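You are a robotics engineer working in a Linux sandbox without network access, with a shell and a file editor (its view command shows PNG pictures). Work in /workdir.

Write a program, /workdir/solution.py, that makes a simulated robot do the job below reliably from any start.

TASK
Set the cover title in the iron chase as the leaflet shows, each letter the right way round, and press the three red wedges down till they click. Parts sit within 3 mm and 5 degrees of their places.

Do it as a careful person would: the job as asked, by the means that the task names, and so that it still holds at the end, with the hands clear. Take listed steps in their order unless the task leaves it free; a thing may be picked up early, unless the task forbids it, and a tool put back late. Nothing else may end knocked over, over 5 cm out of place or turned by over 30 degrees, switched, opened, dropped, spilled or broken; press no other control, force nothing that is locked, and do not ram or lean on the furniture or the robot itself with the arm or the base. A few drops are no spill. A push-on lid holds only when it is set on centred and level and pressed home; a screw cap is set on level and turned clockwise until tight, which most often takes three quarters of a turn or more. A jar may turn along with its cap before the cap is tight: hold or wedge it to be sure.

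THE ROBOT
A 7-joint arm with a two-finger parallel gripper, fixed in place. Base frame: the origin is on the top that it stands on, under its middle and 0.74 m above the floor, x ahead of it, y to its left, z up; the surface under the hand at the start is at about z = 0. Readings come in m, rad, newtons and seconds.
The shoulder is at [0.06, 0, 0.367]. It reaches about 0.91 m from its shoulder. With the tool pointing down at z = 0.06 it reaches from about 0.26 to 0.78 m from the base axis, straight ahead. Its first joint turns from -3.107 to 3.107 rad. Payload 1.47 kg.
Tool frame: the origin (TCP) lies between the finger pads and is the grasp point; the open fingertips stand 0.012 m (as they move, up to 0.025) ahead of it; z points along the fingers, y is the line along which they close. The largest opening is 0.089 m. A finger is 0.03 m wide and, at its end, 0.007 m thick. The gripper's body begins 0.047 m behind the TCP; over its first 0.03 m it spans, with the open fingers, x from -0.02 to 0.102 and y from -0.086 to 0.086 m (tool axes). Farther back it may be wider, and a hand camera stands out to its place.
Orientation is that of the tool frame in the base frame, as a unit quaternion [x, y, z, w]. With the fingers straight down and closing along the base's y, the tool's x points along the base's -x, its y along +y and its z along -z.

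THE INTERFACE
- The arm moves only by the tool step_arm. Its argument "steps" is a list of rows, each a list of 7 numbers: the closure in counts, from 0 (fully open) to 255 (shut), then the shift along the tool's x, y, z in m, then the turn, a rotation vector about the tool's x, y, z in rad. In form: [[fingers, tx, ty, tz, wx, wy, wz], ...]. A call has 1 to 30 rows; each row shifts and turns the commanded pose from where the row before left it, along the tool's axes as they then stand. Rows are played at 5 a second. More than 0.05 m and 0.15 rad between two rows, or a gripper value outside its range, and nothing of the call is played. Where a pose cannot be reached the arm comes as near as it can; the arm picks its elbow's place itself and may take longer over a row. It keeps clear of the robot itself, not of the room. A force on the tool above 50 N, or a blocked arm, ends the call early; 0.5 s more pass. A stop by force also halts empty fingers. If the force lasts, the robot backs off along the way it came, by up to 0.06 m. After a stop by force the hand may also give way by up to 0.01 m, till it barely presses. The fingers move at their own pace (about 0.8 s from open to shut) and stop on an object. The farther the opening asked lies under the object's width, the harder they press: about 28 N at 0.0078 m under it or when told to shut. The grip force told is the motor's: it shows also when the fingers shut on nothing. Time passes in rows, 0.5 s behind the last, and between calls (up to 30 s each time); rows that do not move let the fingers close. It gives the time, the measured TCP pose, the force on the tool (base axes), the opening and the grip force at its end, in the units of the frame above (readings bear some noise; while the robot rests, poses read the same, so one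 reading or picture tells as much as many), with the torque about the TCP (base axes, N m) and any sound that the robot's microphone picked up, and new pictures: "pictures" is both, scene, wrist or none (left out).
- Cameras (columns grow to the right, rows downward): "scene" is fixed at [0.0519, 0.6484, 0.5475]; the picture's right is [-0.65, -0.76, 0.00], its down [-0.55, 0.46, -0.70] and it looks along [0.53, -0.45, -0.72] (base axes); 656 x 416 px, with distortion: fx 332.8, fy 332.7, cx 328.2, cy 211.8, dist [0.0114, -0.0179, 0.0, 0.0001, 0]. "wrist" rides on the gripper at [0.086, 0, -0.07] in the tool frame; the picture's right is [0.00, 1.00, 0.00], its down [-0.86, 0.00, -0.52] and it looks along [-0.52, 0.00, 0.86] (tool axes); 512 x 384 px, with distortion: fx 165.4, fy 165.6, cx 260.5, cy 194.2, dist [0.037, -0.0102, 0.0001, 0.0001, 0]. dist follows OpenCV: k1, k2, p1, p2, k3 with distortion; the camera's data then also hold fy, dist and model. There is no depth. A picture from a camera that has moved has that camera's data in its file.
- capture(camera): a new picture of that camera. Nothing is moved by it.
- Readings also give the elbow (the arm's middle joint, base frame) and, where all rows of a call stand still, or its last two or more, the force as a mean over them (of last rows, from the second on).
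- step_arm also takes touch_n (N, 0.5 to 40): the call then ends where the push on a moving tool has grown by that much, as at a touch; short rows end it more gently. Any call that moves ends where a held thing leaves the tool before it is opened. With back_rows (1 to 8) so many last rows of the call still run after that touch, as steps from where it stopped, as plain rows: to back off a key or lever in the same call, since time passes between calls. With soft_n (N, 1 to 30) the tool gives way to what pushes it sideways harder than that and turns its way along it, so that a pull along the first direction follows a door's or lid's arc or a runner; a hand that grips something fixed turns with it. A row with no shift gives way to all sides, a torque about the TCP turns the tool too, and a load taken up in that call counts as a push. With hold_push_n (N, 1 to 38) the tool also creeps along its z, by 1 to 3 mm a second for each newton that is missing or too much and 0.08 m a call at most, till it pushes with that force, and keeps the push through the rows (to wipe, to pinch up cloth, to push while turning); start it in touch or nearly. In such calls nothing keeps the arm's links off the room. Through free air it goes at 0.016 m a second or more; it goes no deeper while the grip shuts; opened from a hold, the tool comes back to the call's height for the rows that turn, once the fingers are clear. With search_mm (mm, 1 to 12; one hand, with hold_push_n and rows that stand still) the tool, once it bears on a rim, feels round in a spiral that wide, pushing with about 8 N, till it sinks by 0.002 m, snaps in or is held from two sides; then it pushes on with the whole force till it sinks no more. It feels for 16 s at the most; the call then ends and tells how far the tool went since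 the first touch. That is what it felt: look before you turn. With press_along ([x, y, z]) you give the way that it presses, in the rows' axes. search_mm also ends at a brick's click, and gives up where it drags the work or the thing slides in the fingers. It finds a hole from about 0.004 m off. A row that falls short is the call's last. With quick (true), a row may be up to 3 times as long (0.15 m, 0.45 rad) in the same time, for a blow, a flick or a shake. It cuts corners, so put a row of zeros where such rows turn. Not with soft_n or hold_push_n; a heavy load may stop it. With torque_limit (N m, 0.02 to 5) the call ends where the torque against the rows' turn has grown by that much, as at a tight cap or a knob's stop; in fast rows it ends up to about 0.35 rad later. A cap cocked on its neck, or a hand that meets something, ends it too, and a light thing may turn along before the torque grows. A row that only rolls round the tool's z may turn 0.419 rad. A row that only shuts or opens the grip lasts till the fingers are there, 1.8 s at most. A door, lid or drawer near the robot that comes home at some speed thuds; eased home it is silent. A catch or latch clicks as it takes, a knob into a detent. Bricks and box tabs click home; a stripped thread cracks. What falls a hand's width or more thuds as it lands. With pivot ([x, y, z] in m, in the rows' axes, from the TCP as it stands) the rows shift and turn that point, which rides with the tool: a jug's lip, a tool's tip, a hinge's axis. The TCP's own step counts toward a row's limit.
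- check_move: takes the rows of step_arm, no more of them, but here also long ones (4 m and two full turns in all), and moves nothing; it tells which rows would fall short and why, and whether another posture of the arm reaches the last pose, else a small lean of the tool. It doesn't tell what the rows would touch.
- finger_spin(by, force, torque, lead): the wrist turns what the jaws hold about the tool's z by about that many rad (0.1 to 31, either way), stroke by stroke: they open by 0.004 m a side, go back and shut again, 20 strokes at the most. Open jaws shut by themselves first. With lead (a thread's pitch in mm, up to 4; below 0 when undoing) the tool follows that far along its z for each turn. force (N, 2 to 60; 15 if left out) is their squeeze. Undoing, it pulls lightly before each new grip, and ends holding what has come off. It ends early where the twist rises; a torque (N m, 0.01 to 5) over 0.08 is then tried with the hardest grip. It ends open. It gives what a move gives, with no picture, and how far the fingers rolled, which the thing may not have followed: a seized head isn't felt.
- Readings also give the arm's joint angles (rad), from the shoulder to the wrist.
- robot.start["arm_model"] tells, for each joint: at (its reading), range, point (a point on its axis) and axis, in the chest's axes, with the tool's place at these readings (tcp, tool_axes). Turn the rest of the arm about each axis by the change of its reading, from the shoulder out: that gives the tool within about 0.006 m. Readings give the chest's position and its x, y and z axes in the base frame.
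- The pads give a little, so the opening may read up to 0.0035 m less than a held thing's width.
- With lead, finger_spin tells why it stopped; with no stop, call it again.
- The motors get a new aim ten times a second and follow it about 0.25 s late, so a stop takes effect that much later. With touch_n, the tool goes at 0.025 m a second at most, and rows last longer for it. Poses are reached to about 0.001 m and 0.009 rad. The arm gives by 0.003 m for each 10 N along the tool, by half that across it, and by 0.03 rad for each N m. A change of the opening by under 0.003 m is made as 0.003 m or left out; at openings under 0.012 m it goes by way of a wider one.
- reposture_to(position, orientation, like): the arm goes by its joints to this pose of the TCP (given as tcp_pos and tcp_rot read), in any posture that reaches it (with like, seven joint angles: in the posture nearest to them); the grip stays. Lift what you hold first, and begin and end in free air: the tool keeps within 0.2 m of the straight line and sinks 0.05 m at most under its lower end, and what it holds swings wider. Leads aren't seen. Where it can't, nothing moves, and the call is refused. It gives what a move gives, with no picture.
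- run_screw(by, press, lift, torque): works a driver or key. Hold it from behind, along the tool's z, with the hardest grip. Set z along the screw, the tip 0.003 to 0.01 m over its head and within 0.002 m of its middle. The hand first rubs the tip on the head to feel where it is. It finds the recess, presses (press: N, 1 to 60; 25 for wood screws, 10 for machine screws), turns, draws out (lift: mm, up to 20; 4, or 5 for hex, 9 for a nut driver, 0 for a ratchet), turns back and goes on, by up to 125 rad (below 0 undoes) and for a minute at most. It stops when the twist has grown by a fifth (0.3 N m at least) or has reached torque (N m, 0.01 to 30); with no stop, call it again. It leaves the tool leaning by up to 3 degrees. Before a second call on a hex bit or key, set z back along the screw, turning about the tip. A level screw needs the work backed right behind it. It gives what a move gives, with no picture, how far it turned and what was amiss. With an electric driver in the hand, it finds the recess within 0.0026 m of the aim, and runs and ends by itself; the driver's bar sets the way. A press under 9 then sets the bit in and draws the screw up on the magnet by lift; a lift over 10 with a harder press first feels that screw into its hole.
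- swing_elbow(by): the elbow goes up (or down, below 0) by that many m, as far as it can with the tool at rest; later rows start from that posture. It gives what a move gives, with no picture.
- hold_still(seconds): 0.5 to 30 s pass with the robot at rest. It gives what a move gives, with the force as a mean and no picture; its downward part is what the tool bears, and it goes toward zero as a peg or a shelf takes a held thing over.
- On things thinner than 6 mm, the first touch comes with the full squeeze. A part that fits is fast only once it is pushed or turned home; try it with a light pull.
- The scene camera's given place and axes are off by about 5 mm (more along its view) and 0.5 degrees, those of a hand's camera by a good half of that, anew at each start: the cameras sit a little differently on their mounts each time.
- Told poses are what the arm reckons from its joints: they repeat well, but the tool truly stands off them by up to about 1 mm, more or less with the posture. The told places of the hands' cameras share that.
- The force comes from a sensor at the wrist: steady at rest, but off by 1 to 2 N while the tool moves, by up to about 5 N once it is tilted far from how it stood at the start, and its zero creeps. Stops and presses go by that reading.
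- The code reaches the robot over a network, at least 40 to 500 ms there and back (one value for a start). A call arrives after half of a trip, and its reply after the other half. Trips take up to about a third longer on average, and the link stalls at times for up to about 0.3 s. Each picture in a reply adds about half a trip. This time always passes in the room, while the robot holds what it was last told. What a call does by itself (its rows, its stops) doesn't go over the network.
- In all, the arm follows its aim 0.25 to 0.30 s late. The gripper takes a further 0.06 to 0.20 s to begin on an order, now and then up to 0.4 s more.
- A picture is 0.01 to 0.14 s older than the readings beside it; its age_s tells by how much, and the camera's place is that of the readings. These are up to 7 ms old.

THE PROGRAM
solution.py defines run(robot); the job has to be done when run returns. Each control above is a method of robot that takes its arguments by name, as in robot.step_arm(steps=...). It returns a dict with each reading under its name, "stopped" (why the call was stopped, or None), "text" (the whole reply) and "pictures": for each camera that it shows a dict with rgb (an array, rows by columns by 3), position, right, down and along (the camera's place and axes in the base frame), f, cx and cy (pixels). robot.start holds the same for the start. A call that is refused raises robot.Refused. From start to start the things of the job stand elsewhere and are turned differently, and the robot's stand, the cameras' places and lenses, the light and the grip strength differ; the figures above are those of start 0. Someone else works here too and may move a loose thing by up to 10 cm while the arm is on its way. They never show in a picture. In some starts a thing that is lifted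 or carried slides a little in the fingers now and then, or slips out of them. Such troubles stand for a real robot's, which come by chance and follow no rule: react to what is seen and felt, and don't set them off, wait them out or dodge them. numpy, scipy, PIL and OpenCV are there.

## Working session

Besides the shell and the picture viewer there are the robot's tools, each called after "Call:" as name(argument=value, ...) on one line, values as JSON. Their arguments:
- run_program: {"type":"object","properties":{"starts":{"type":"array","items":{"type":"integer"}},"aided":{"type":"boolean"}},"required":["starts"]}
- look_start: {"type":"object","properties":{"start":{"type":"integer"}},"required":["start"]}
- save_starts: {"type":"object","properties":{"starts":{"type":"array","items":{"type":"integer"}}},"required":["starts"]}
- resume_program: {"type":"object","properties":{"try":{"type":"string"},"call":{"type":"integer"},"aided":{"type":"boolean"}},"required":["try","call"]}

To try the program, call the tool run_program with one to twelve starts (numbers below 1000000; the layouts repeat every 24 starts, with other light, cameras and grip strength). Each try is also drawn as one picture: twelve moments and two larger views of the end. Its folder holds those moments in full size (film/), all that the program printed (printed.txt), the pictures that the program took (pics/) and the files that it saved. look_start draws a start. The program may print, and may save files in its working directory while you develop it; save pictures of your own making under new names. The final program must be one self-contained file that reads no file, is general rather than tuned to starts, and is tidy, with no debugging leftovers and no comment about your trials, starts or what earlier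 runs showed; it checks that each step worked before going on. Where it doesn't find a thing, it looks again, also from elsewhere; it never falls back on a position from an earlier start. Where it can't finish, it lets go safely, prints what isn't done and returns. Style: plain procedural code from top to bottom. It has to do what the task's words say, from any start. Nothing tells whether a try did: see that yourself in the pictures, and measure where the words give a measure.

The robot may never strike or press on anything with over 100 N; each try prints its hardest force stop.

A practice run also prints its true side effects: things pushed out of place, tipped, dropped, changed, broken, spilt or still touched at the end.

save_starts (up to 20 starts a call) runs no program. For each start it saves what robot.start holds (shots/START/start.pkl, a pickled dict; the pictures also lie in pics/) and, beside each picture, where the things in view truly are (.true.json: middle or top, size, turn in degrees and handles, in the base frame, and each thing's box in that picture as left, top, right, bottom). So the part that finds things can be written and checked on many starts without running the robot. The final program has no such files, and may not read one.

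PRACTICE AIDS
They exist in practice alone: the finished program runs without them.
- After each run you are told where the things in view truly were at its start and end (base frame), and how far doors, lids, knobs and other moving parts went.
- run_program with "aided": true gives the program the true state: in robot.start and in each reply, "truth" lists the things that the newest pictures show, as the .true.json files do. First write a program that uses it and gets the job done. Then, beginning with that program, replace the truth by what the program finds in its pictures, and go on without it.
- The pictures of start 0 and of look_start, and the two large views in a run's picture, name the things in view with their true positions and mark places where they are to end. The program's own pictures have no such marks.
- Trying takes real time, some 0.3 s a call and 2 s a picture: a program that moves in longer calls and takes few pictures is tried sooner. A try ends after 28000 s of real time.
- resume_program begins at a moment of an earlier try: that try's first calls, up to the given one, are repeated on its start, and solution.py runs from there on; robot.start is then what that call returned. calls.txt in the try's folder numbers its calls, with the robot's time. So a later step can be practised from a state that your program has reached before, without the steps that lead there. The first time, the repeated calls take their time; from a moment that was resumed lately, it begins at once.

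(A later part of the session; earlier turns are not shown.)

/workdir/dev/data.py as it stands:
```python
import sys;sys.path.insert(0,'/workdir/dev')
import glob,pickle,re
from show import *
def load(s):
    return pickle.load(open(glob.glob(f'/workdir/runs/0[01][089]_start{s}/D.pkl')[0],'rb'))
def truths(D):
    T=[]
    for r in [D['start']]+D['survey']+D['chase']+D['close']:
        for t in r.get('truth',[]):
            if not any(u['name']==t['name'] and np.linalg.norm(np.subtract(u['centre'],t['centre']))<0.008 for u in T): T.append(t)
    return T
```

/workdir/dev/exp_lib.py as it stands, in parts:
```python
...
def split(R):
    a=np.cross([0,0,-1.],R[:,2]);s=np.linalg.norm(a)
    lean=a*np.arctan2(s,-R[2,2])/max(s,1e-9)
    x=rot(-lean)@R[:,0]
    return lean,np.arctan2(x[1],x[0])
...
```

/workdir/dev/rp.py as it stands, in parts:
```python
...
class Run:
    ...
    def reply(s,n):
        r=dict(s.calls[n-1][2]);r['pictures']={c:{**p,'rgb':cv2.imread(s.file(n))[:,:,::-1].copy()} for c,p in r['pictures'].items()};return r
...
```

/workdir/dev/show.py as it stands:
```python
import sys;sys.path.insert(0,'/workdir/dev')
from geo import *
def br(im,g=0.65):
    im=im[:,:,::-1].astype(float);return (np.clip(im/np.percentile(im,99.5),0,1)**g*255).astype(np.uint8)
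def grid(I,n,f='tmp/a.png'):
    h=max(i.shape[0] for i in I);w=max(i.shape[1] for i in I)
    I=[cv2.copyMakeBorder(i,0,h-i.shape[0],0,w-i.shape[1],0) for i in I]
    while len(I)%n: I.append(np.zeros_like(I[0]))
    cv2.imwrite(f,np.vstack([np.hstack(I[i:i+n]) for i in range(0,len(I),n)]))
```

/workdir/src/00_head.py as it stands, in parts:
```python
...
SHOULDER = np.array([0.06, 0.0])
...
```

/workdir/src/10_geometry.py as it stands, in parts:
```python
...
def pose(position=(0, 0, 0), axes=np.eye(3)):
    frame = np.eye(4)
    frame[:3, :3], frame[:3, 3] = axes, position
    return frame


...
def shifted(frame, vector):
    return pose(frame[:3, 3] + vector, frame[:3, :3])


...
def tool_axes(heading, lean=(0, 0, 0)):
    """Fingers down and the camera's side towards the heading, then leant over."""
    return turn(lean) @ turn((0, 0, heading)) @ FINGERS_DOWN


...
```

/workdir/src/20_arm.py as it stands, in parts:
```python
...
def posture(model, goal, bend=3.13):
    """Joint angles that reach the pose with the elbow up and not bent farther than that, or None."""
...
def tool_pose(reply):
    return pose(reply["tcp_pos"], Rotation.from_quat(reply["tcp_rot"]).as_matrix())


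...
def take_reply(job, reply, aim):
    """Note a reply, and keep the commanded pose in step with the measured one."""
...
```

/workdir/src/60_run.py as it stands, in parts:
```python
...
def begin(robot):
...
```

```bash
cd /workdir && cat dev/dbg.py dev/build.py dev/lg.sh dev/sum.sh dev/ed.py; echo ------; cat dev/rp.py; ls dev tmp runs | head -120
```

```text
import pickle, time, traceback, copy
_LOG = open('log.txt', 'w', buffering=1); _J = [None]; _CALLS = []; _SNAP = {}; _T0 = time.time(); _DEPTH = [0]
np.set_printoptions(precision=1, suppress=True, linewidth=200, floatmode='fixed')
def _log(*a):
    j = _J[0]
    _LOG.write('%4d %6.1f %s%s\n' % (len(_CALLS), j.reply['time_s'] if j else 0, ' ' * _DEPTH[0], ' '.join(str(x) for x in a)))
class _Robot:
    def __init__(s, r): s.r = r; s.start = r.start; s.Refused = r.Refused
    def __getattr__(s, n):
        f = getattr(s.r, n)
        def g(**k):
            out = f(**k)
            slim = {**out, 'pictures': {c: {a: b for a, b in p.items() if a != 'rgb'} for c, p in out.get('pictures', {}).items()}}
            _CALLS.append((n, k, slim))
            if out.get('stopped') or out.get('heard') or 'out of reach' in out['text']:
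                extra = [l for l in out['text'].split('\n') if 'out of reach' in l]
                _log('  !', n, (out.get('stopped') or '')[:90], out.get('heard') or '', np.array(out['contact_force']), *extra)
            if n != 'step_arm': _log('  .', n, np.round(out['joint angles'], 2).tolist())
            return out
        return g
def _desc(x):
    if isinstance(x, Record) and hasattr(x, 'kind'):
        return '<%s>' % x.kind if not hasattr(x, 'frame') else '[%s %s%s m%.2f r%.2f]' % (x.kind, x.frame[:3, 3] * 1e3, ' up%s' % x.frame[2, :3] if x.frame[2, 2] < 0.99 else '', getattr(x, 'match', 0), getattr(x, 'read', 0))
    return ''
def _wrap(name, after=None, before=None, quiet=False):
    f = globals()[name]
    def g(*a, **k):
        if not quiet: _log(name, *[d for d in map(_desc, a) if d])
        b = before(*a, **k) if before else None
        _DEPTH[0] += 1
        try: out = f(*a, **k)
        except Trouble as e:
            if not getattr(e, 'seen', 0): e.seen = 1; _log('TROUBLE in', name, ':', e); _TR.append(str(e))
            raise
        finally: _DEPTH[0] -= 1
        if after: after(out, b, *a, **k)
        return out
    globals()[name] = g
_TR = []
def _snap(job, *a):
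    _SNAP[len(_CALLS)] = pickle.dumps(Record(**{k: v for k, v in vars(job).items() if k not in ('robot', 'reply')}).__dict__)
def _rel(a, b):
    d = inverse(a) @ b; return '%s %s' % (d[:3, 3] * 1e3, np.degrees(turn_vector(d[:3, :3])))
def _state(job):
    return ' '.join('%s%s' % (s.kind[:2], np.r_[miss_of(job, t, s)[0][:2] * 1e3, np.degrees(miss_of(job, t, s)[1])]) for s in job.slots for t in [part_in(job, s)] if t)
def _slotlog(out, b, job, slot):
    t = part_in(job, slot)
    _log('  -> miss', *((miss_of(job, t, slot)[0] * 1e3, '%.1f deg' % np.degrees(miss_of(job, t, slot)[1])) if t else ('NONE',)), 'things', len(job.things))
for _n in ('survey_again', 'look_round', 'identify', 'stage', 'set_in', 'put_down', 'press', 'recover', 'free_hand', 'inspect'): _wrap(_n)
for _n in ('pick', 'travel', 'check_hold', 'push_poses'): _wrap(_n, quiet=True)
_wrap('forget')
_wrap('set_down_here')
_wrap('read_form', quiet=True, after=lambda o, b, j, v: _log('form', ' '.join('%s%s' % (s.kind[:2], (np.r_[miss_of(j, part_in(j, s), s)[0][:2] * 1e3, np.degrees(miss_of(j, part_in(j, s), s)[1])] if part_in(j, s) else 'OUT') if g else 'UNSEEN') for s, g in o if not g or not part_in(j, s) or np.linalg.norm(miss_of(j, part_in(j, s), s)[0]) > 0.0015 or len(v) > 2), '(%d)' % len(o)))
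_wrap('advance', before=_snap)
_wrap('press', before=_snap, quiet=True)
_wrap('survey', after=lambda o, b, job: _log('mount', _rel(np.eye(4), job.mount), 'missing', unaccounted(job, STOCK), len(job.things)))
_wrap('scan', quiet=True, before=lambda job, *a, **k: (len(job.things), unaccounted(job, STOCK)), after=lambda o, b, job, *a, **k: _log('scan for', b[1] if b[0] else '', 'found', *[_desc(t) for t in job.things[b[0]:] if b[0]]))
_wrap('refresh', quiet=True, before=lambda j, v, t: t.frame, after=lambda o, b, j, v, t: _log('refresh', _rel(b, t.frame)))
_wrap('measure_hold', quiet=True, before=lambda j, v: j.held.frame, after=lambda o, b, j, v: _log('in hand', (j.held.frame[:3, 3] - b[:3, 3]) @ j.tool[:3, :3] * 1e3, np.degrees(turn_vector(j.held.frame[:3, :3] @ b[:3, :3].T) @ j.tool[:3, :3])))
_wrap('follow_chase', quiet=True, before=lambda j, v: j.chase, after=lambda o, b, j, v: _log('chase', _rel(b, j.chase), 'match %.2f' % chase_match(j, v, j.chase)[1]))
_wrap('take', quiet=True, after=lambda o, b, j, t, g: _log('took: opening %.1f width %.1f q %s' % (j.reply['opening'] * 1e3, g.width * 1e3, np.array(j.reply['joint angles']))))
_wrap('lower', quiet=True, after=lambda o, b, j, g: _log('lowered: off', (j.tool[:3, 3] - g[:3, 3]) @ j.chase[:3, :3] * 1e3, np.degrees(turn_vector(j.tool[:3, :3] @ g[:3, :3].T)), 'q', np.array(j.reply['joint angles'])))
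_wrap('push', after=lambda o, b, j, t, s, w: _log('  pushed to', miss_of(j, t, s)[0] * 1e3, 'force', np.array(_CALLS[-2][2]['contact_force']) @ j.chase[:3, :3]))
_wrap('look_at_slot', quiet=True, after=_slotlog)
_begin, _run, _survey = begin, run, survey
def begin(robot):
    job = _J[0] = _begin(robot)
    return job
RESUME = None
def survey(job):
    if RESUME is None: return _survey(job)
    state = pickle.loads(pickle.load(open('/workdir/runs/%s/dbg.pkl' % RESUME[0], 'rb'))['snap'][RESUME[1]])
    state.pop('model'); vars(job).update(state)
def run(robot):
    try: _run(_Robot(robot))
    except Exception: _log(traceback.format_exc()); print(traceback.format_exc()[-700:])
    finally:
        job = _J[0]
        if job.chase is not None: _log('END', _state(job), [s.clicked for s in job.slots[-3:]])
        print('cpu %.0f' % time.process_time(), 'real %.0f s, sim %.0f s, troubles %d' % (time.time() - _T0, job.reply['time_s'], len(_TR)))
        pickle.dump({'calls': _CALLS, 'snap': _SNAP}, open('dbg.pkl', 'wb'))
import glob,sys
def source(): return ''.join(open(f).read() for f in sorted(glob.glob('/workdir/src/*.py')))
if __name__=='__main__':
    s=source()
    for extra in sys.argv[1:]: s+='\n\n'+open(f'/workdir/dev/{extra}.py').read()
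    compile(s,'solution.py','exec');open('/workdir/solution.py','w').write(s);print(len(s.splitlines()),'lines')
#!/bin/bash
# dev/lg.sh RUN [from] [to] : compact log
sed 's/step_arm stopped in row \([0-9]*\): the force on the tool changed by as much as was asked; the commanded po/touch r\1/; s/  */ /g' /workdir/runs/$1*/log.txt | awk -v a=${2:-0} -v b=${3:-99999} '$1>=a && $1<=b' | cut -c1-190
#!/bin/bash
# dev/sum.sh RUNPREFIX : troubles of each try
for d in /workdir/runs/$1*; do b=$(basename $d); echo "== $b: $(head -c 300 $d/printed.txt | tr '\n' ' ')"; /workdir/dev/lg.sh $b | grep -E "TROUBLE|forget|found \[|reach|blocked|Error|UNSEEN|OUT|missing \['|left the" | sed 's/TROUBLE in/T/' | cut -c1-${3:-120} | head -${2:-8}; done
def sub(f,a,b,n=1):
    s=open('/workdir/src/'+f).read();assert s.count(a)>=1,(f,a);open('/workdir/src/'+f,'w').write(s.replace(a,b) if n==0 else s.replace(a,b,n))
def cut(f,a,b,new):
    s=open('/workdir/src/'+f).read();i=s.index(a);j=s.index(b,i) if b else len(s);open('/workdir/src/'+f,'w').write(s[:i]+new+s[j:])
------
import sys;sys.path.insert(0,'/workdir/dev')
from env import *
class Run:
    def __init__(s,n):
        s.dir=glob.glob(f'/workdir/runs/{n}*')[0];d=pickle.load(open(s.dir+'/dbg.pkl','rb'));s.calls,s.snap=d['calls'],d['snap']
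    def reply(s,n):
        r=dict(s.calls[n-1][2]);r['pictures']={c:{**p,'rgb':cv2.imread(s.file(n))[:,:,::-1].copy()} for c,p in r['pictures'].items()};return r
    def file(s,n): return sorted(glob.glob(s.dir+'/pics/*_wrist.png'),key=lambda f:int(f.split('/')[-1].split('_')[0]))[::-1][s.pics()[::-1].index(n)]
    def job(s,n):
        k=max(k for k in s.snap if k<=n);j=Record(**pickle.loads(s.snap[k]));j.reply=s.reply(k);j.robot=None;return j
    def view(s,job,n): return view_of(job,s.reply(n))
    def pics(s): return [i+1 for i,c in enumerate(s.calls) if c[2]['pictures']]
    def show(s,job,n,scale=2,crop=None):
        v=s.view(job,n);return draw(v,[(form_of('chase',0.004),job.chase)]+[(form_of(t.kind,0.002),t.frame) for t in job.things],scale,crop)
dev:
build.py
collect.py
data.py
dbg.py
ed.py
env.py
exp1.py
exp2.py
exp_lib.py
explore_lib.py
geo.py
kin.py
leaf.py
leaf2.py
lg.sh
mat.py
mont.py
rp.py
show.py
sum.sh

runs:
002_start1
004_start8
005_start8
006_start8
007_start8
008_start24
008_start40
009_start25
009_start26
009_start27
009_start28
009_start29
009_start30
009_start31
009_start32
009_start33
009_start34
009_start35
010_start36
010_start37
010_start38
010_start39
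010_start41
010_start42
010_start43
010_start44
010_start45
010_start46
010_start47
011_start27
012_start56
013_start56
014_start56
015_start55
015_start56
015_start60
016_start60
017_start55
017_start56
017_start60
018_start48
018_start49
018_start52
018_start54
018_start55
018_start56
018_start60
018_start63

tmp:
a.png
acc.pkl
av.pkl
b.png
c.png
c.py
cal.py
cal2.py
g.py
g2.py
l55.txt
l56.txt
l60.txt
m.py
m0.png
m1.png
m2.png
m3.png
mounts.pkl
p1.out
p1.py
p2.py
q1.py
q2.py
q3.py
q4.py
scan.pkl
t1.py
t2.py
t3.py
t4.py
t5.py
t6.py
t7.py
t8.py
t9.py
```

```bash
cd /workdir && for s in 48 49 60 63; do echo == $s; grep -n -i "out of reach\|joint [0-9]" runs/018_start$s/log.txt | head -5 | cut -c1-600; done; ls runs/018_start48
```

```text
== 48
26:  39  157.5      ! step_arm   [-0.1 -0.4  0.1] out of reach, approached as far as the arm can: row 4 (row 4: joint 7 at its end (1 is at the shoulder); short by 0.009 m and 0.122 rad)
27:  39  159.8    TROUBLE in travel : a pose is out of reach
33:  41  161.3      ! step_arm   [ 0.1 -0.5  0.0] out of reach, approached as far as the arm can: row 1 (row 1: joint 7 at its end (1 is at the shoulder); short by 0.009 m and 0.14 rad)
34:  41  162.6    TROUBLE in travel : a pose is out of reach
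40:  43  163.9      ! step_arm   [-0.2 -0.6 -0.1] out of reach, approached as far as the arm can: row 1 (row 1: joint 7 at its end (1 is at the shoulder); short by 0.009 m and 0.14 rad)
== 49
20:  33  124.2      ! step_arm   [-0.3  0.0 -0.1] out of reach, approached as far as the arm can: row 3 (row 3: joint 7 at its end (1 is at the shoulder); short by 0.002 m and 0.087 rad)
21:  33  125.7    TROUBLE in travel : a pose is out of reach
26:  35  126.8      ! step_arm   [-0.4  0.1 -0.4] out of reach, approached as far as the arm can: row 1 (row 1: joint 7 at its end (1 is at the shoulder); short by 0.009 m and 0.017 rad)
27:  35  128.3    TROUBLE in travel : a pose is out of reach
33:  37  129.8      ! step_arm   [-0.4  0.0 -0.3] out of reach, approached as far as the arm can: row 1 (row 1: joint 6, 7 at its end (1 is at the shoulder); short by 0.005 m and 0.14 rad)
== 60
415: 393 1109.8     ! step_arm   [ 0.2 -0.5  0.1] out of reach, approached as far as the arm can: row 3 (row 3: joint 1, 7 at its end (1 is at the shoulder); short by 0.006 m and 0.0 rad)
416: 393 1111.0   TROUBLE in press : a pose is out of reach
424: 398 1128.7     ! step_arm   [ 0.6 -0.5  0.2] out of reach, approached as far as the arm can: row 3 (row 3: joint 1, 7 at its end (1 is at the shoulder); short by 0.006 m and 0.0 rad)
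425: 398 1130.0   TROUBLE in press : a pose is out of reach
433: 403 1147.9     ! step_arm   [ 0.6 -0.4  0.3] out of reach, approached as far as the arm can: row 3 (row 3: joint 1, 7 at its end (1 is at the shoulder); short by 0.006 m and 0.0 rad)
== 63
136: 141  421.7       ! step_arm   [ 0.0  0.1 -0.6] out of reach, approached as far as the arm can: row 20 (row 20: joint 5 at its end (1 is at the shoulder); short by 0.01 m and 0.087 rad)
137: 141  426.4     TROUBLE in travel : a pose is out of reach
calls.txt
dbg.pkl
film
film.png
log.txt
pics
printed.txt
solution.py
```

```bash
cd /workdir && export OMP_NUM_THREADS=1 OPENBLAS_NUM_THREADS=1 && cat dev/env.py | head -40; cat > tmp/j1.py <<'E'
import sys,pickle,numpy as np
np.set_printoptions(precision=2,suppress=True,linewidth=200)
for s,a,b,st in ((48,14,41,1),(49,20,35,1),(60,370,394,1),(63,120,143,1)):
    c=pickle.load(open(f'/workdir/runs/018_start{s}/dbg.pkl','rb'))['calls']
    print('==',s)
    for i in range(a,b,st):
        n,k,r=c[i-1]
        if len(k.get('steps',[]))>4: print(i,n[:4],len(k.get('steps',[])),np.array(r['tcp_pos']),np.array(r['joint angles']))
st=pickle.load(open('/workdir/shots/0/start.pkl','rb'))
print(st['arm_model'])
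E
python tmp/j1.py
```

```text
import sys;sys.path.insert(0,'/workdir/dev')
import data,build,glob,pickle,time
from show import br,grid
from data import load,truths
for _f in sorted(glob.glob('/workdir/src/*.py')): exec(compile(open(_f).read(),_f,'exec'))
np.set_printoptions(precision=2,suppress=True,linewidth=160)
def V(job,r):
    job.reply=r;job.tool=tool_pose(r);return view_of(job,r)
def tframe(t): return flat(*t['centre'],np.radians(t['yaw']))
def draw(view,items,scale=2,crop=None):
    im=cv2.resize(br(view.rgb),None,fx=scale,fy=scale,interpolation=cv2.INTER_CUBIC)
    for form,frame,*rest in items:
        P,pl,n,sh=trace(view,form,frame)
        for p in pl[sh>0.05]:
            q=(p+0.5+0.5j)*scale-0.5-0.5j
            if 0<=q.real<im.shape[1] and 0<=q.imag<im.shape[0]: cv2.circle(im,(int(q.real*8),int(q.imag*8)),6,(255,0,255),-1,cv2.LINE_AA,3)
        if rest:
            q=pixels(view,frame[:3,3])*scale
            if abs(q)<5000: cv2.putText(im,rest[0],(int(q.real)+15,int(q.imag)-15),0,0.55,(255,0,0),2)
    if crop is not None:
        c,h=crop;q=pixels(view,np.array(c))*scale
        return cv2.getRectSubPix(im,(h,h),(float(q.real),float(q.imag)))
    return im[:int(310*scale)]
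MO=pickle.load(open('/workdir/tmp/mounts.pkl','rb'))
def setup(s,calibrated=True):
    D=load(s);job=Record(mount=MO[s][0].copy() if calibrated else np.eye(4),chase=None,things=[])
    scene=view_of(job,D['start'],'scene');job.mat=D['mat'];job.leaflet=job.mat@pose((0,0.18,0))
    sv=[view_of(job,r) for r in D['survey']]
    return D,job,scene,sv
def tint(job,views):
    P=carry(job.mat,np.array(list(product(np.linspace(-.42,.42,40),np.linspace(-.14,.14,14),[MAT[2]]))))
    return np.median(np.concatenate([sample(v.chroma,pixels(v,P))[sample(v.free,pixels(v,P))>0.9] for v in views]),0)
== 48
14 step 13 [0.32 0.22 0.1 ] [ 0.61  0.12  0.1   2.72 -0.03  0.3   2.24]
15 step 17 [0.3  0.16 0.1 ] [ 0.35  0.01  0.23  2.89  0.    0.25 -0.  ]
16 step 17 [0.36 0.15 0.1 ] [ 0.23  0.13  0.21  2.72 -0.08  0.3  -2.17]
17 step 30 [0.44 0.44 0.07] [ 1.25  0.81 -0.44  1.75  0.49  0.7   1.9 ]
18 step 5 [0.5  0.45 0.07] [ 1.14  0.95 -0.45  1.48  0.5   0.83  2.  ]
19 step 18 [0.52 0.47 0.07] [ 0.92  0.98 -0.17  1.33  0.18  0.84  0.68]
20 step 19 [0.5  0.49 0.07] [ 0.74  0.98  0.15  1.33 -0.17  0.84 -0.69]
21 step 12 [0.48 0.47 0.07] [ 0.52  0.93  0.41  1.49 -0.46  0.81 -2.01]
22 step 30 [0.39 0.14 0.09] [ 0.68  0.29 -0.28  2.49  0.35  0.55  0.89]
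23 step 13 [0.36 0.01 0.09] [ 0.72  0.2  -0.66  2.63  0.32  0.62  2.15]
24 step 27 [ 0.28 -0.04  0.08] [ 0.35 -0.06 -0.67  3.09 -0.38  0.1  -0.83]
25 step 15 [ 0.28 -0.04  0.04] [-0.51  0.37  0.6   2.91  1.24 -0.22 -2.04]
27 step 9 [ 0.28 -0.04  0.08] [-1.23  0.64  1.31  2.79  1.81 -0.64 -2.71]
28 step 12 [0.32 0.2  0.08] [-0.07  0.71  0.97  2.3   2.12 -0.68 -0.84]
29 step 21 [0.32 0.2  0.04] [ 0.05  0.76  0.83  2.31  1.98 -0.59 -0.71]
30 step 10 [0.32 0.21 0.04] [ 0.06  0.76  0.83  2.31  1.97 -0.59 -0.69]
33 step 6 [0.32 0.2  0.08] [-0.04  0.71  0.95  2.31  2.08 -0.66 -0.8 ]
34 step 13 [0.31 0.18 0.08] [-0.3   0.87  1.21  2.45  1.85 -0.83 -2.17]
35 step 14 [0.31 0.18 0.04] [-0.18  0.92  1.05  2.46  1.67 -0.77 -2.04]
36 step 19 [0.32 0.2  0.04] [-0.15  0.96  1.04  2.37  1.72 -0.8  -2.1 ]
37 step 13 [0.32 0.2  0.08] [-0.26  0.88  1.19  2.39  1.87 -0.85 -2.21]
39 step 10 [0.34 0.15 0.08] [-0.56  1.35  1.39  2.4   1.59 -1.29 -3.06]
== 49
20 step 12 [0.11 0.57 0.07] [ 0.88  0.9   0.68  1.74 -0.77  0.79 -1.8 ]
21 step 30 [0.26 0.28 0.08] [0.83 0.25 0.1  2.57 0.15 0.47 1.05]
22 step 15 [0.33 0.15 0.09] [ 0.82  0.2  -0.31  2.62  0.18  0.59  2.49]
23 step 27 [0.26 0.07 0.08] [ 0.54 -0.08 -0.29  3.12 -0.23  0.09 -0.69]
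24 step 15 [0.26 0.07 0.04] [ 0.12  0.29  0.36  3.05  0.53 -0.2  -1.22]
26 step 8 [0.26 0.07 0.08] [-0.65  0.49  1.27  2.8   1.91 -0.5  -2.54]
27 step 8 [0.33 0.3  0.08] [ 0.07  1.06  1.12  1.99  1.94 -1.   -2.88]
28 step 20 [0.33 0.3  0.04] [ 0.12  1.11  1.04  1.98  1.85 -0.94 -2.83]
29 step 10 [0.33 0.31 0.04] [ 0.12  1.12  1.04  1.97  1.86 -0.94 -2.84]
32 step 6 [0.33 0.31 0.07] [ 0.08  1.07  1.11  1.99  1.92 -0.98 -2.88]
33 step 13 [0.33 0.31 0.08] [-0.06  1.46  1.4   2.03  1.59 -1.37 -3.06]
== 60
370 step 21 [0.34 0.15 0.06] [ 2.36 -0.81 -1.97  2.58 -1.4   0.93 -0.06]
371 step 5 [0.34 0.15 0.08] [ 2.27 -0.76 -1.85  2.6  -1.3   0.94 -0.12]
373 step 21 [0.34 0.15 0.06] [ 2.33 -0.81 -1.97  2.59 -1.43  0.9  -0.05]
374 step 5 [0.34 0.15 0.08] [ 2.24 -0.76 -1.85  2.62 -1.33  0.92 -0.11]
376 step 9 [0.31 0.4  0.08] [ 3.06 -1.29 -1.81  2.01 -1.38  1.39  0.25]
377 step 30 [0.31 0.4  0.04] [ 3.06 -1.45 -1.82  1.99 -1.53  1.44  0.27]
379 step 5 [0.31 0.4  0.07] [ 3.04 -1.4  -1.76  2.01 -1.47  1.48  0.26]
383 step 5 [0.31 0.39 0.08] [ 2.89 -1.45 -1.73  2.13 -1.54  1.37  0.26]
384 step 15 [0.31 0.39 0.04] [ 2.91 -1.5  -1.81  2.11 -1.63  1.32  0.27]
386 step 8 [0.3  0.39 0.08] [ 2.89 -1.44 -1.73  2.15 -1.55  1.36  0.28]
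387 step 8 [0.34 0.14 0.08] [ 1.95 -1.35 -1.73  2.65 -1.6   1.29 -0.18]
388 step 20 [0.34 0.15 0.05] [ 2.02 -1.35 -1.86  2.62 -1.72  1.26 -0.13]
390 step 5 [0.34 0.15 0.07] [ 1.99 -1.32 -1.77  2.65 -1.63  1.28 -0.15]
392 step 24 [0.27 0.28 0.08] [ 2.99 -0.41 -2.24  2.61 -0.87  0.41  3.06]
393 step 18 [0.27 0.28 0.07] [ 3.06 -0.42 -2.31  2.6  -0.89  0.39  3.06]
== 63
120 step 22 [0.44 0.24 0.08] [-0.27  0.62  0.79  2.24 -0.83  0.59 -1.31]
121 step 14 [0.44 0.24 0.04] [-0.18  0.72  0.68  2.2  -0.93  0.54 -1.24]
123 step 8 [0.44 0.24 0.08] [-0.26  0.62  0.78  2.24 -0.83  0.59 -1.31]
124 step 30 [0.32 0.17 0.08] [ 0.48  0.13  0.08  2.83 -0.04  0.18  2.18]
125 step 20 [0.32 0.17 0.05] [ 0.48  0.3   0.05  2.79 -0.14  0.04  2.25]
126 step 10 [0.32 0.17 0.05] [ 0.5   0.3   0.05  2.79 -0.14  0.04  2.25]
129 step 5 [0.32 0.17 0.08] [ 0.42  0.17  0.13  2.82 -0.08  0.16  2.21]
130 step 30 [0.29 0.18 0.08] [-0.48  0.22  0.94  2.83 -0.79  0.25 -1.37]
131 step 5 [0.28 0.18 0.08] [-0.6   0.26  1.04  2.83 -0.9   0.28 -1.83]
132 step 15 [0.28 0.18 0.04] [-0.27  0.47  0.64  2.71 -1.4   0.28 -1.44]
133 step 15 [0.3  0.18 0.04] [-0.29  0.48  0.64  2.68 -1.35  0.29 -1.5 ]
134 step 14 [0.3  0.18 0.08] [-0.58  0.27  1.01  2.8  -0.89  0.3  -1.87]
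136 step 12 [0.21 0.49 0.07] [ 0.52  0.79  0.77  2.02 -0.87  0.7  -0.9 ]
137 step 8 [0.11 0.52 0.08] [ 1.09  0.78  0.63  1.89 -1.19  1.07 -0.66]
138 step 16 [0.11 0.52 0.03] [ 1.13  0.88  0.57  1.85 -1.26  1.03 -0.6 ]
140 step 10 [0.11 0.52 0.08] [ 1.07  0.78  0.65  1.89 -1.19  1.08 -0.66]
141 step 23 [0.31 0.37 0.08] [-0.01  0.65  0.82  2.6  -3.06  0.84  2.24]
{'at': [0.0836, 0.15324, 0.46199, 2.12476, -0.08727, 0.88157, -2.54225], 'range': [[-3.05433, 3.05433], [-2.02458, 2.05949], [-3.05433, 3.05433], [-0.05236, 3.15905], [-3.05433, 3.05433], [-1.65806, 3.10669], [-3.05433, 3.05433]], 'point': [[0.06, 0.0, 0.0], [0.06, 0.0, 0.0], [0.1046, 0.0037, 0.2896], [0.1489, 0.0309, 0.2824], [0.4119, 0.2015, 0.1241], [0.4119, 0.2015, 0.1241], [0.4747, 0.2443, 0.0271]], 'axis': [[0.0, 0.0, 1.0], [-0.0836, 0.9965, 0.0], [0.1522, 0.0128, 0.9883], [-0.5138, 0.8552, 0.0681], [0.6379, 0.4339, -0.6362], [-0.5619, 0.8272, 0.0008], [-0.0007, 0.0005, -1.0]], 'slides': [False, False, False, False, False, False, False], 'tcp': [0.4745, 0.2444, -0.1227], 'tool_axes': [[-1.0, 0.0026, 0.0007], [0.0026, 1.0, 0.0005], [-0.0007, 0.0005, -1.0]]}
```

```bash
cd /workdir && export OMP_NUM_THREADS=1 OPENBLAS_NUM_THREADS=1 && cat > tmp/j2.py <<'E'
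import sys,pickle,numpy as np
np.set_printoptions(precision=3,suppress=True,linewidth=200)
for s in (48,49,52,54,55,56,60,63):
    c=pickle.load(open(f'/workdir/runs/018_start{s}/dbg.pkl','rb'))['calls']
    st=pickle.load(open(f'/workdir/shots/{s%24}/start.pkl','rb'))
    n,k,r=c[0]
    if n=='reposture_to':
        print(s,np.array(k['like']),np.array(r['joint angles'])-k['like'],'move',np.abs(np.array(st['joint angles'])-k['like']).max().round(2),r['time_s'],np.array(r['tcp_pos'])-k['position'])
print(r['text'])
E
python tmp/j2.py; for s in 48 49 52 54 55 56 60 63; do tail -n 1 runs/018_start$s/printed.txt | cut -c1-100; done; nproc; free -g | head -2
```

```text
48 [ 0.631 -0.312 -0.     2.502 -0.     0.952 -1.5  ] [ 0.001  0.001  0.002 -0.004 -0.003  0.006  0.004] move 1.04 4.4 [-0. -0.  0.]
49 [ 0.83  -0.198 -0.     2.395 -0.     0.945 -1.5  ] [-0.022  0.001  0.023  0.     0.003 -0.001  0.001] move 1.05 3.8 [-0.  0.  0.]
52 [ 0.725 -0.312 -0.     2.501 -0.     0.952 -1.5  ] [-0.008  0.001  0.01  -0.002  0.002  0.003 -0.001] move 0.55 4.6 [-0.001  0.001  0.   ]
54 [ 0.653 -0.312  0.     2.502  0.     0.952 -1.499] [-0.012  0.001  0.012 -0.001  0.003  0.004  0.   ] move 1.22 3.9 [-0.001 -0.    -0.001]
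55 [ 0.836 -0.311  0.     2.501  0.     0.952 -1.447] [-0.005 -0.001  0.009  0.    -0.002 -0.001  0.002] move 0.83 4.4 [ 0.     0.001 -0.   ]
56 [ 0.839 -0.185 -0.     2.382 -0.     0.945 -1.5  ] [-0.033 -0.005  0.033  0.004  0.002 -0.004 -0.003] move 0.67 3.7 [-0. -0.  0.]
60 [ 0.756 -0.311  0.     2.501  0.     0.952 -1.5  ] [-0.012 -0.003  0.012  0.004  0.003 -0.001  0.001] move 0.52 3.6 [-0.    -0.001 -0.   ]
63 [ 0.609 -0.312 -0.     2.501  0.     0.952 -1.5  ] [-0.005 -0.004  0.003  0.004  0.005 -0.001 -0.003] move 0.92 3.7 [-0.    -0.001  0.   ]
time_s: 3.7
tcp_pos: [0.3549, 0.2054, 0.2801]
tcp_rot: [0.495, 0.869, 0.002, -0.001]
contact_force: [0.0, 0.0, 0.0]
wrist_torque: [-0.01, 0.02, 0.01]
opening: 0.0888
grip_force: 0.1
joint angles: [0.604, -0.316, 0.003, 2.505, 0.005, 0.951, -1.503]
elbow: [0.026, -0.0229, 0.6619]
chest position: [-0.0001, -0.0, 0.3669]
chest axes: [[1.0, 0.0, 0.0], [0.0, 1.0, 0.0], [0.0, 0.0, 1.0]]
cpu 28 real 253 s, sim 195 s, troubles 14
cpu 32 real 221 s, sim 162 s, troubles 16
cpu 215 real 2406 s, sim 1931 s, troubles 1
cpu 146 real 1723 s, sim 1157 s, troubles 17
cpu 92 real 1865 s, sim 1187 s, troubles 11
cpu 70 real 1611 s, sim 1000 s, troubles 0
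cpu 91 real 1759 s, sim 1204 s, troubles 4
cpu 188 real 1559 s, sim 1283 s, troubles 2
1
               total        used        free      shared  buff/cache   available
Mem:               3           0           3           0           0           3
```

```bash
cd /workdir && cat > dev/exp3.py <<'E'
def run(robot):
    import time
    np.set_printoptions(precision=3, suppress=True, linewidth=200)
    job = begin(robot)
    def rp(goal, tag):
        q = posture(job.model, goal)
        t = job.reply['time_s']; q0 = np.array(job.reply['joint angles'])
        r = robot.reposture_to(position=goal[:3, 3].tolist(), orientation=Rotation.from_matrix(goal[:3, :3]).as_quat().tolist(), like=q.tolist())
        take_reply(job, r, goal)
        print(tag, 'dq', q - q0, 't %.1f' % (r['time_s'] - t), 'err', np.array(r['joint angles']) - q, (job.tool[:3, 3] - goal[:3, 3]) * 1e3, r['stopped'], [l for l in r['text'].split('\n') if ':' not in l[:16]])
    def at(b, r, z, w, lean=0):
        p = np.r_[SHOULDER + r * np.array([np.cos(b), np.sin(b)]), z]
        return pose(p, tool_axes(b - w, lean * np.array([np.cos(b), np.sin(b), 0])))
    rp(at(0.7, 0.36, 0.2, -1.5), 'a')
    rp(at(0.7, 0.36, 0.12, -2.0), 'b')
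    r = robot.step_arm(steps=[[0, 0, 0, 0, 0, 0, 0.4]] * 8, pictures='none'); take_reply(job, r, tool_pose(r)); print('roll', r['joint angles'], r['time_s'])
    rp(job.tool, 'same')
    rp(shifted(job.tool, [0.005, 0, 0]), 'tiny')
    rp(at(0.3, 0.30, 0.10, 2.4), 'c')
    rp(at(1.2, 0.55, 0.10, -2.4), 'd')
    rp(at(0.3, 0.30, 0.10, 2.4, 0.6), 'e')
    rp(at(0.6, 0.40, 0.10, 2.0), 'f')
E
python dev/build.py exp3
```

```text
1921 lines
```

Call:
run_program(starts=[56])

```text
start 56: the program ran to its end; ended at 23 s after 9 calls; force stops 0; side effects: none; picture: runs/019_start56/film.png
truly, at the start (base frame, m): iron chase middle [0.3, 0.29, 0.014], turned -90.0 degrees; letter n block middle [0.176, 0.407, 0.018], turned -150.0 degrees; letter e block middle [0.293, 0.526, 0.018], turned 157.0 degrees; letter d block middle [0.409, 0.386, 0.018], turned -102.0 degrees; letter r block middle [0.352, 0.636, 0.018], turned -82.0 degrees; letter a block middle [0.467, 0.598, 0.018], turned 120.0 degrees; letter g block middle [0.158, 0.591, 0.018], turned 173.0 degrees; flower block middle [0.398, 0.221, 0.018], turned -176.0 degrees; letter y block middle [0.339, 0.457, 0.018], turned -121.0 degrees; letter r block middle [0.261, 0.419, 0.018], turned 177.0 degrees; letter a block middle [0.161, 0.485, 0.018], turned 144.0 degrees; letter i block middle [0.388, 0.483, 0.018], turned 14.0 degrees; letter d block middle [0.239, 0.603, 0.018], turned -28.0 degrees; flower block middle [0.358, 0.148, 0.018], turned 108.0 degrees; long bar middle [0.452, 0.097, 0.015], turned 73.0 degrees; long bar middle [0.3, 0.061, 0.015], turned 101.0 degrees
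truly, at the end (base frame, m): iron chase middle [0.3, 0.29, 0.014], turned -90.0 degrees; letter n block middle [0.176, 0.407, 0.018], turned -150.0 degrees; letter e block middle [0.293, 0.526, 0.018], turned 157.0 degrees; letter d block middle [0.409, 0.386, 0.018], turned -102.0 degrees; letter r block middle [0.352, 0.636, 0.018], turned -82.0 degrees; letter a block middle [0.467, 0.598, 0.018], turned 120.0 degrees; letter g block middle [0.158, 0.591, 0.018], turned 173.0 degrees; flower block middle [0.398, 0.221, 0.018], turned -176.0 degrees; letter y block middle [0.339, 0.457, 0.018], turned -121.0 degrees; letter r block middle [0.261, 0.419, 0.018], turned 177.0 degrees; letter a block middle [0.161, 0.485, 0.018], turned 144.0 degrees; letter i block middle [0.388, 0.483, 0.018], turned 14.0 degrees; letter d block middle [0.239, 0.603, 0.018], turned -28.0 degrees; flower block middle [0.358, 0.148, 0.018], turned 108.0 degrees; long bar middle [0.452, 0.097, 0.015], turned 73.0 degrees; long bar middle [0.3, 0.061, 0.015], turned 101.0 degrees
a dq [ 0.028 -0.065 -0.106  0.251 -0.012 -0.184  0.872] t 1.8 err [-0.026  0.001  0.024 -0.002  0.01   0.002 -0.008] [ 0.057 -0.618 -0.3  ] None []
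b dq [ 0.026  0.247 -0.024  0.04  -0.01  -0.288 -0.492] t 1.4 err [-0.021  0.004  0.021 -0.005 -0.005  0.004  0.   ] [ 0.357  0.382 -0.7  ] None []
roll [0.901, 0.099, -0.192, 2.653, 0.054, 0.387, 1.159] 5.4
same dq [-0.202 -0.002  0.192  0.001 -0.048  0.001  0.035] t 1.2 err [ 0.034  0.001 -0.031  0.001  0.008 -0.001 -0.005] [0.1 0.  0. ] None []
tiny dq [-0.043  0.008  0.031 -0.015 -0.008  0.005 -0.006] t 0.9 err [ 0.04  -0.    -0.037 -0.001  0.011  0.001 -0.007] [ 0.   0.2 -0.1] None []
c dq [-0.431 -0.075  0.037  0.214 -0.017 -0.135  1.223] t 2.2 err [ 0.139  0.002 -0.136  0.001  0.023 -0.001 -0.015] [-0.101 -0.656 -0.3  ] None []
d dq [ 0.762  0.571  0.136 -0.946 -0.023  0.372 -4.784] t 6.1 err [-0.062  0.002  0.066 -0.002 -0.07   0.003  0.044] [-0.197  0.179  0.1  ] None []
e dq [-1.142 -0.428 -0.061  0.753  0.994  0.109  3.624] t 4.9 err [ 0.042  0.    -0.04   0.001  0.01   0.001 -0.003] [-0.101 -0.056 -0.2  ] None []
f dq [ 0.561  0.081  0.035 -0.154 -0.934 -0.365  0.734] t 1.9 err [ 0.015  0.001 -0.014 -0.003  0.01   0.003 -0.004] [0.366 0.143 0.3  ] None []
```

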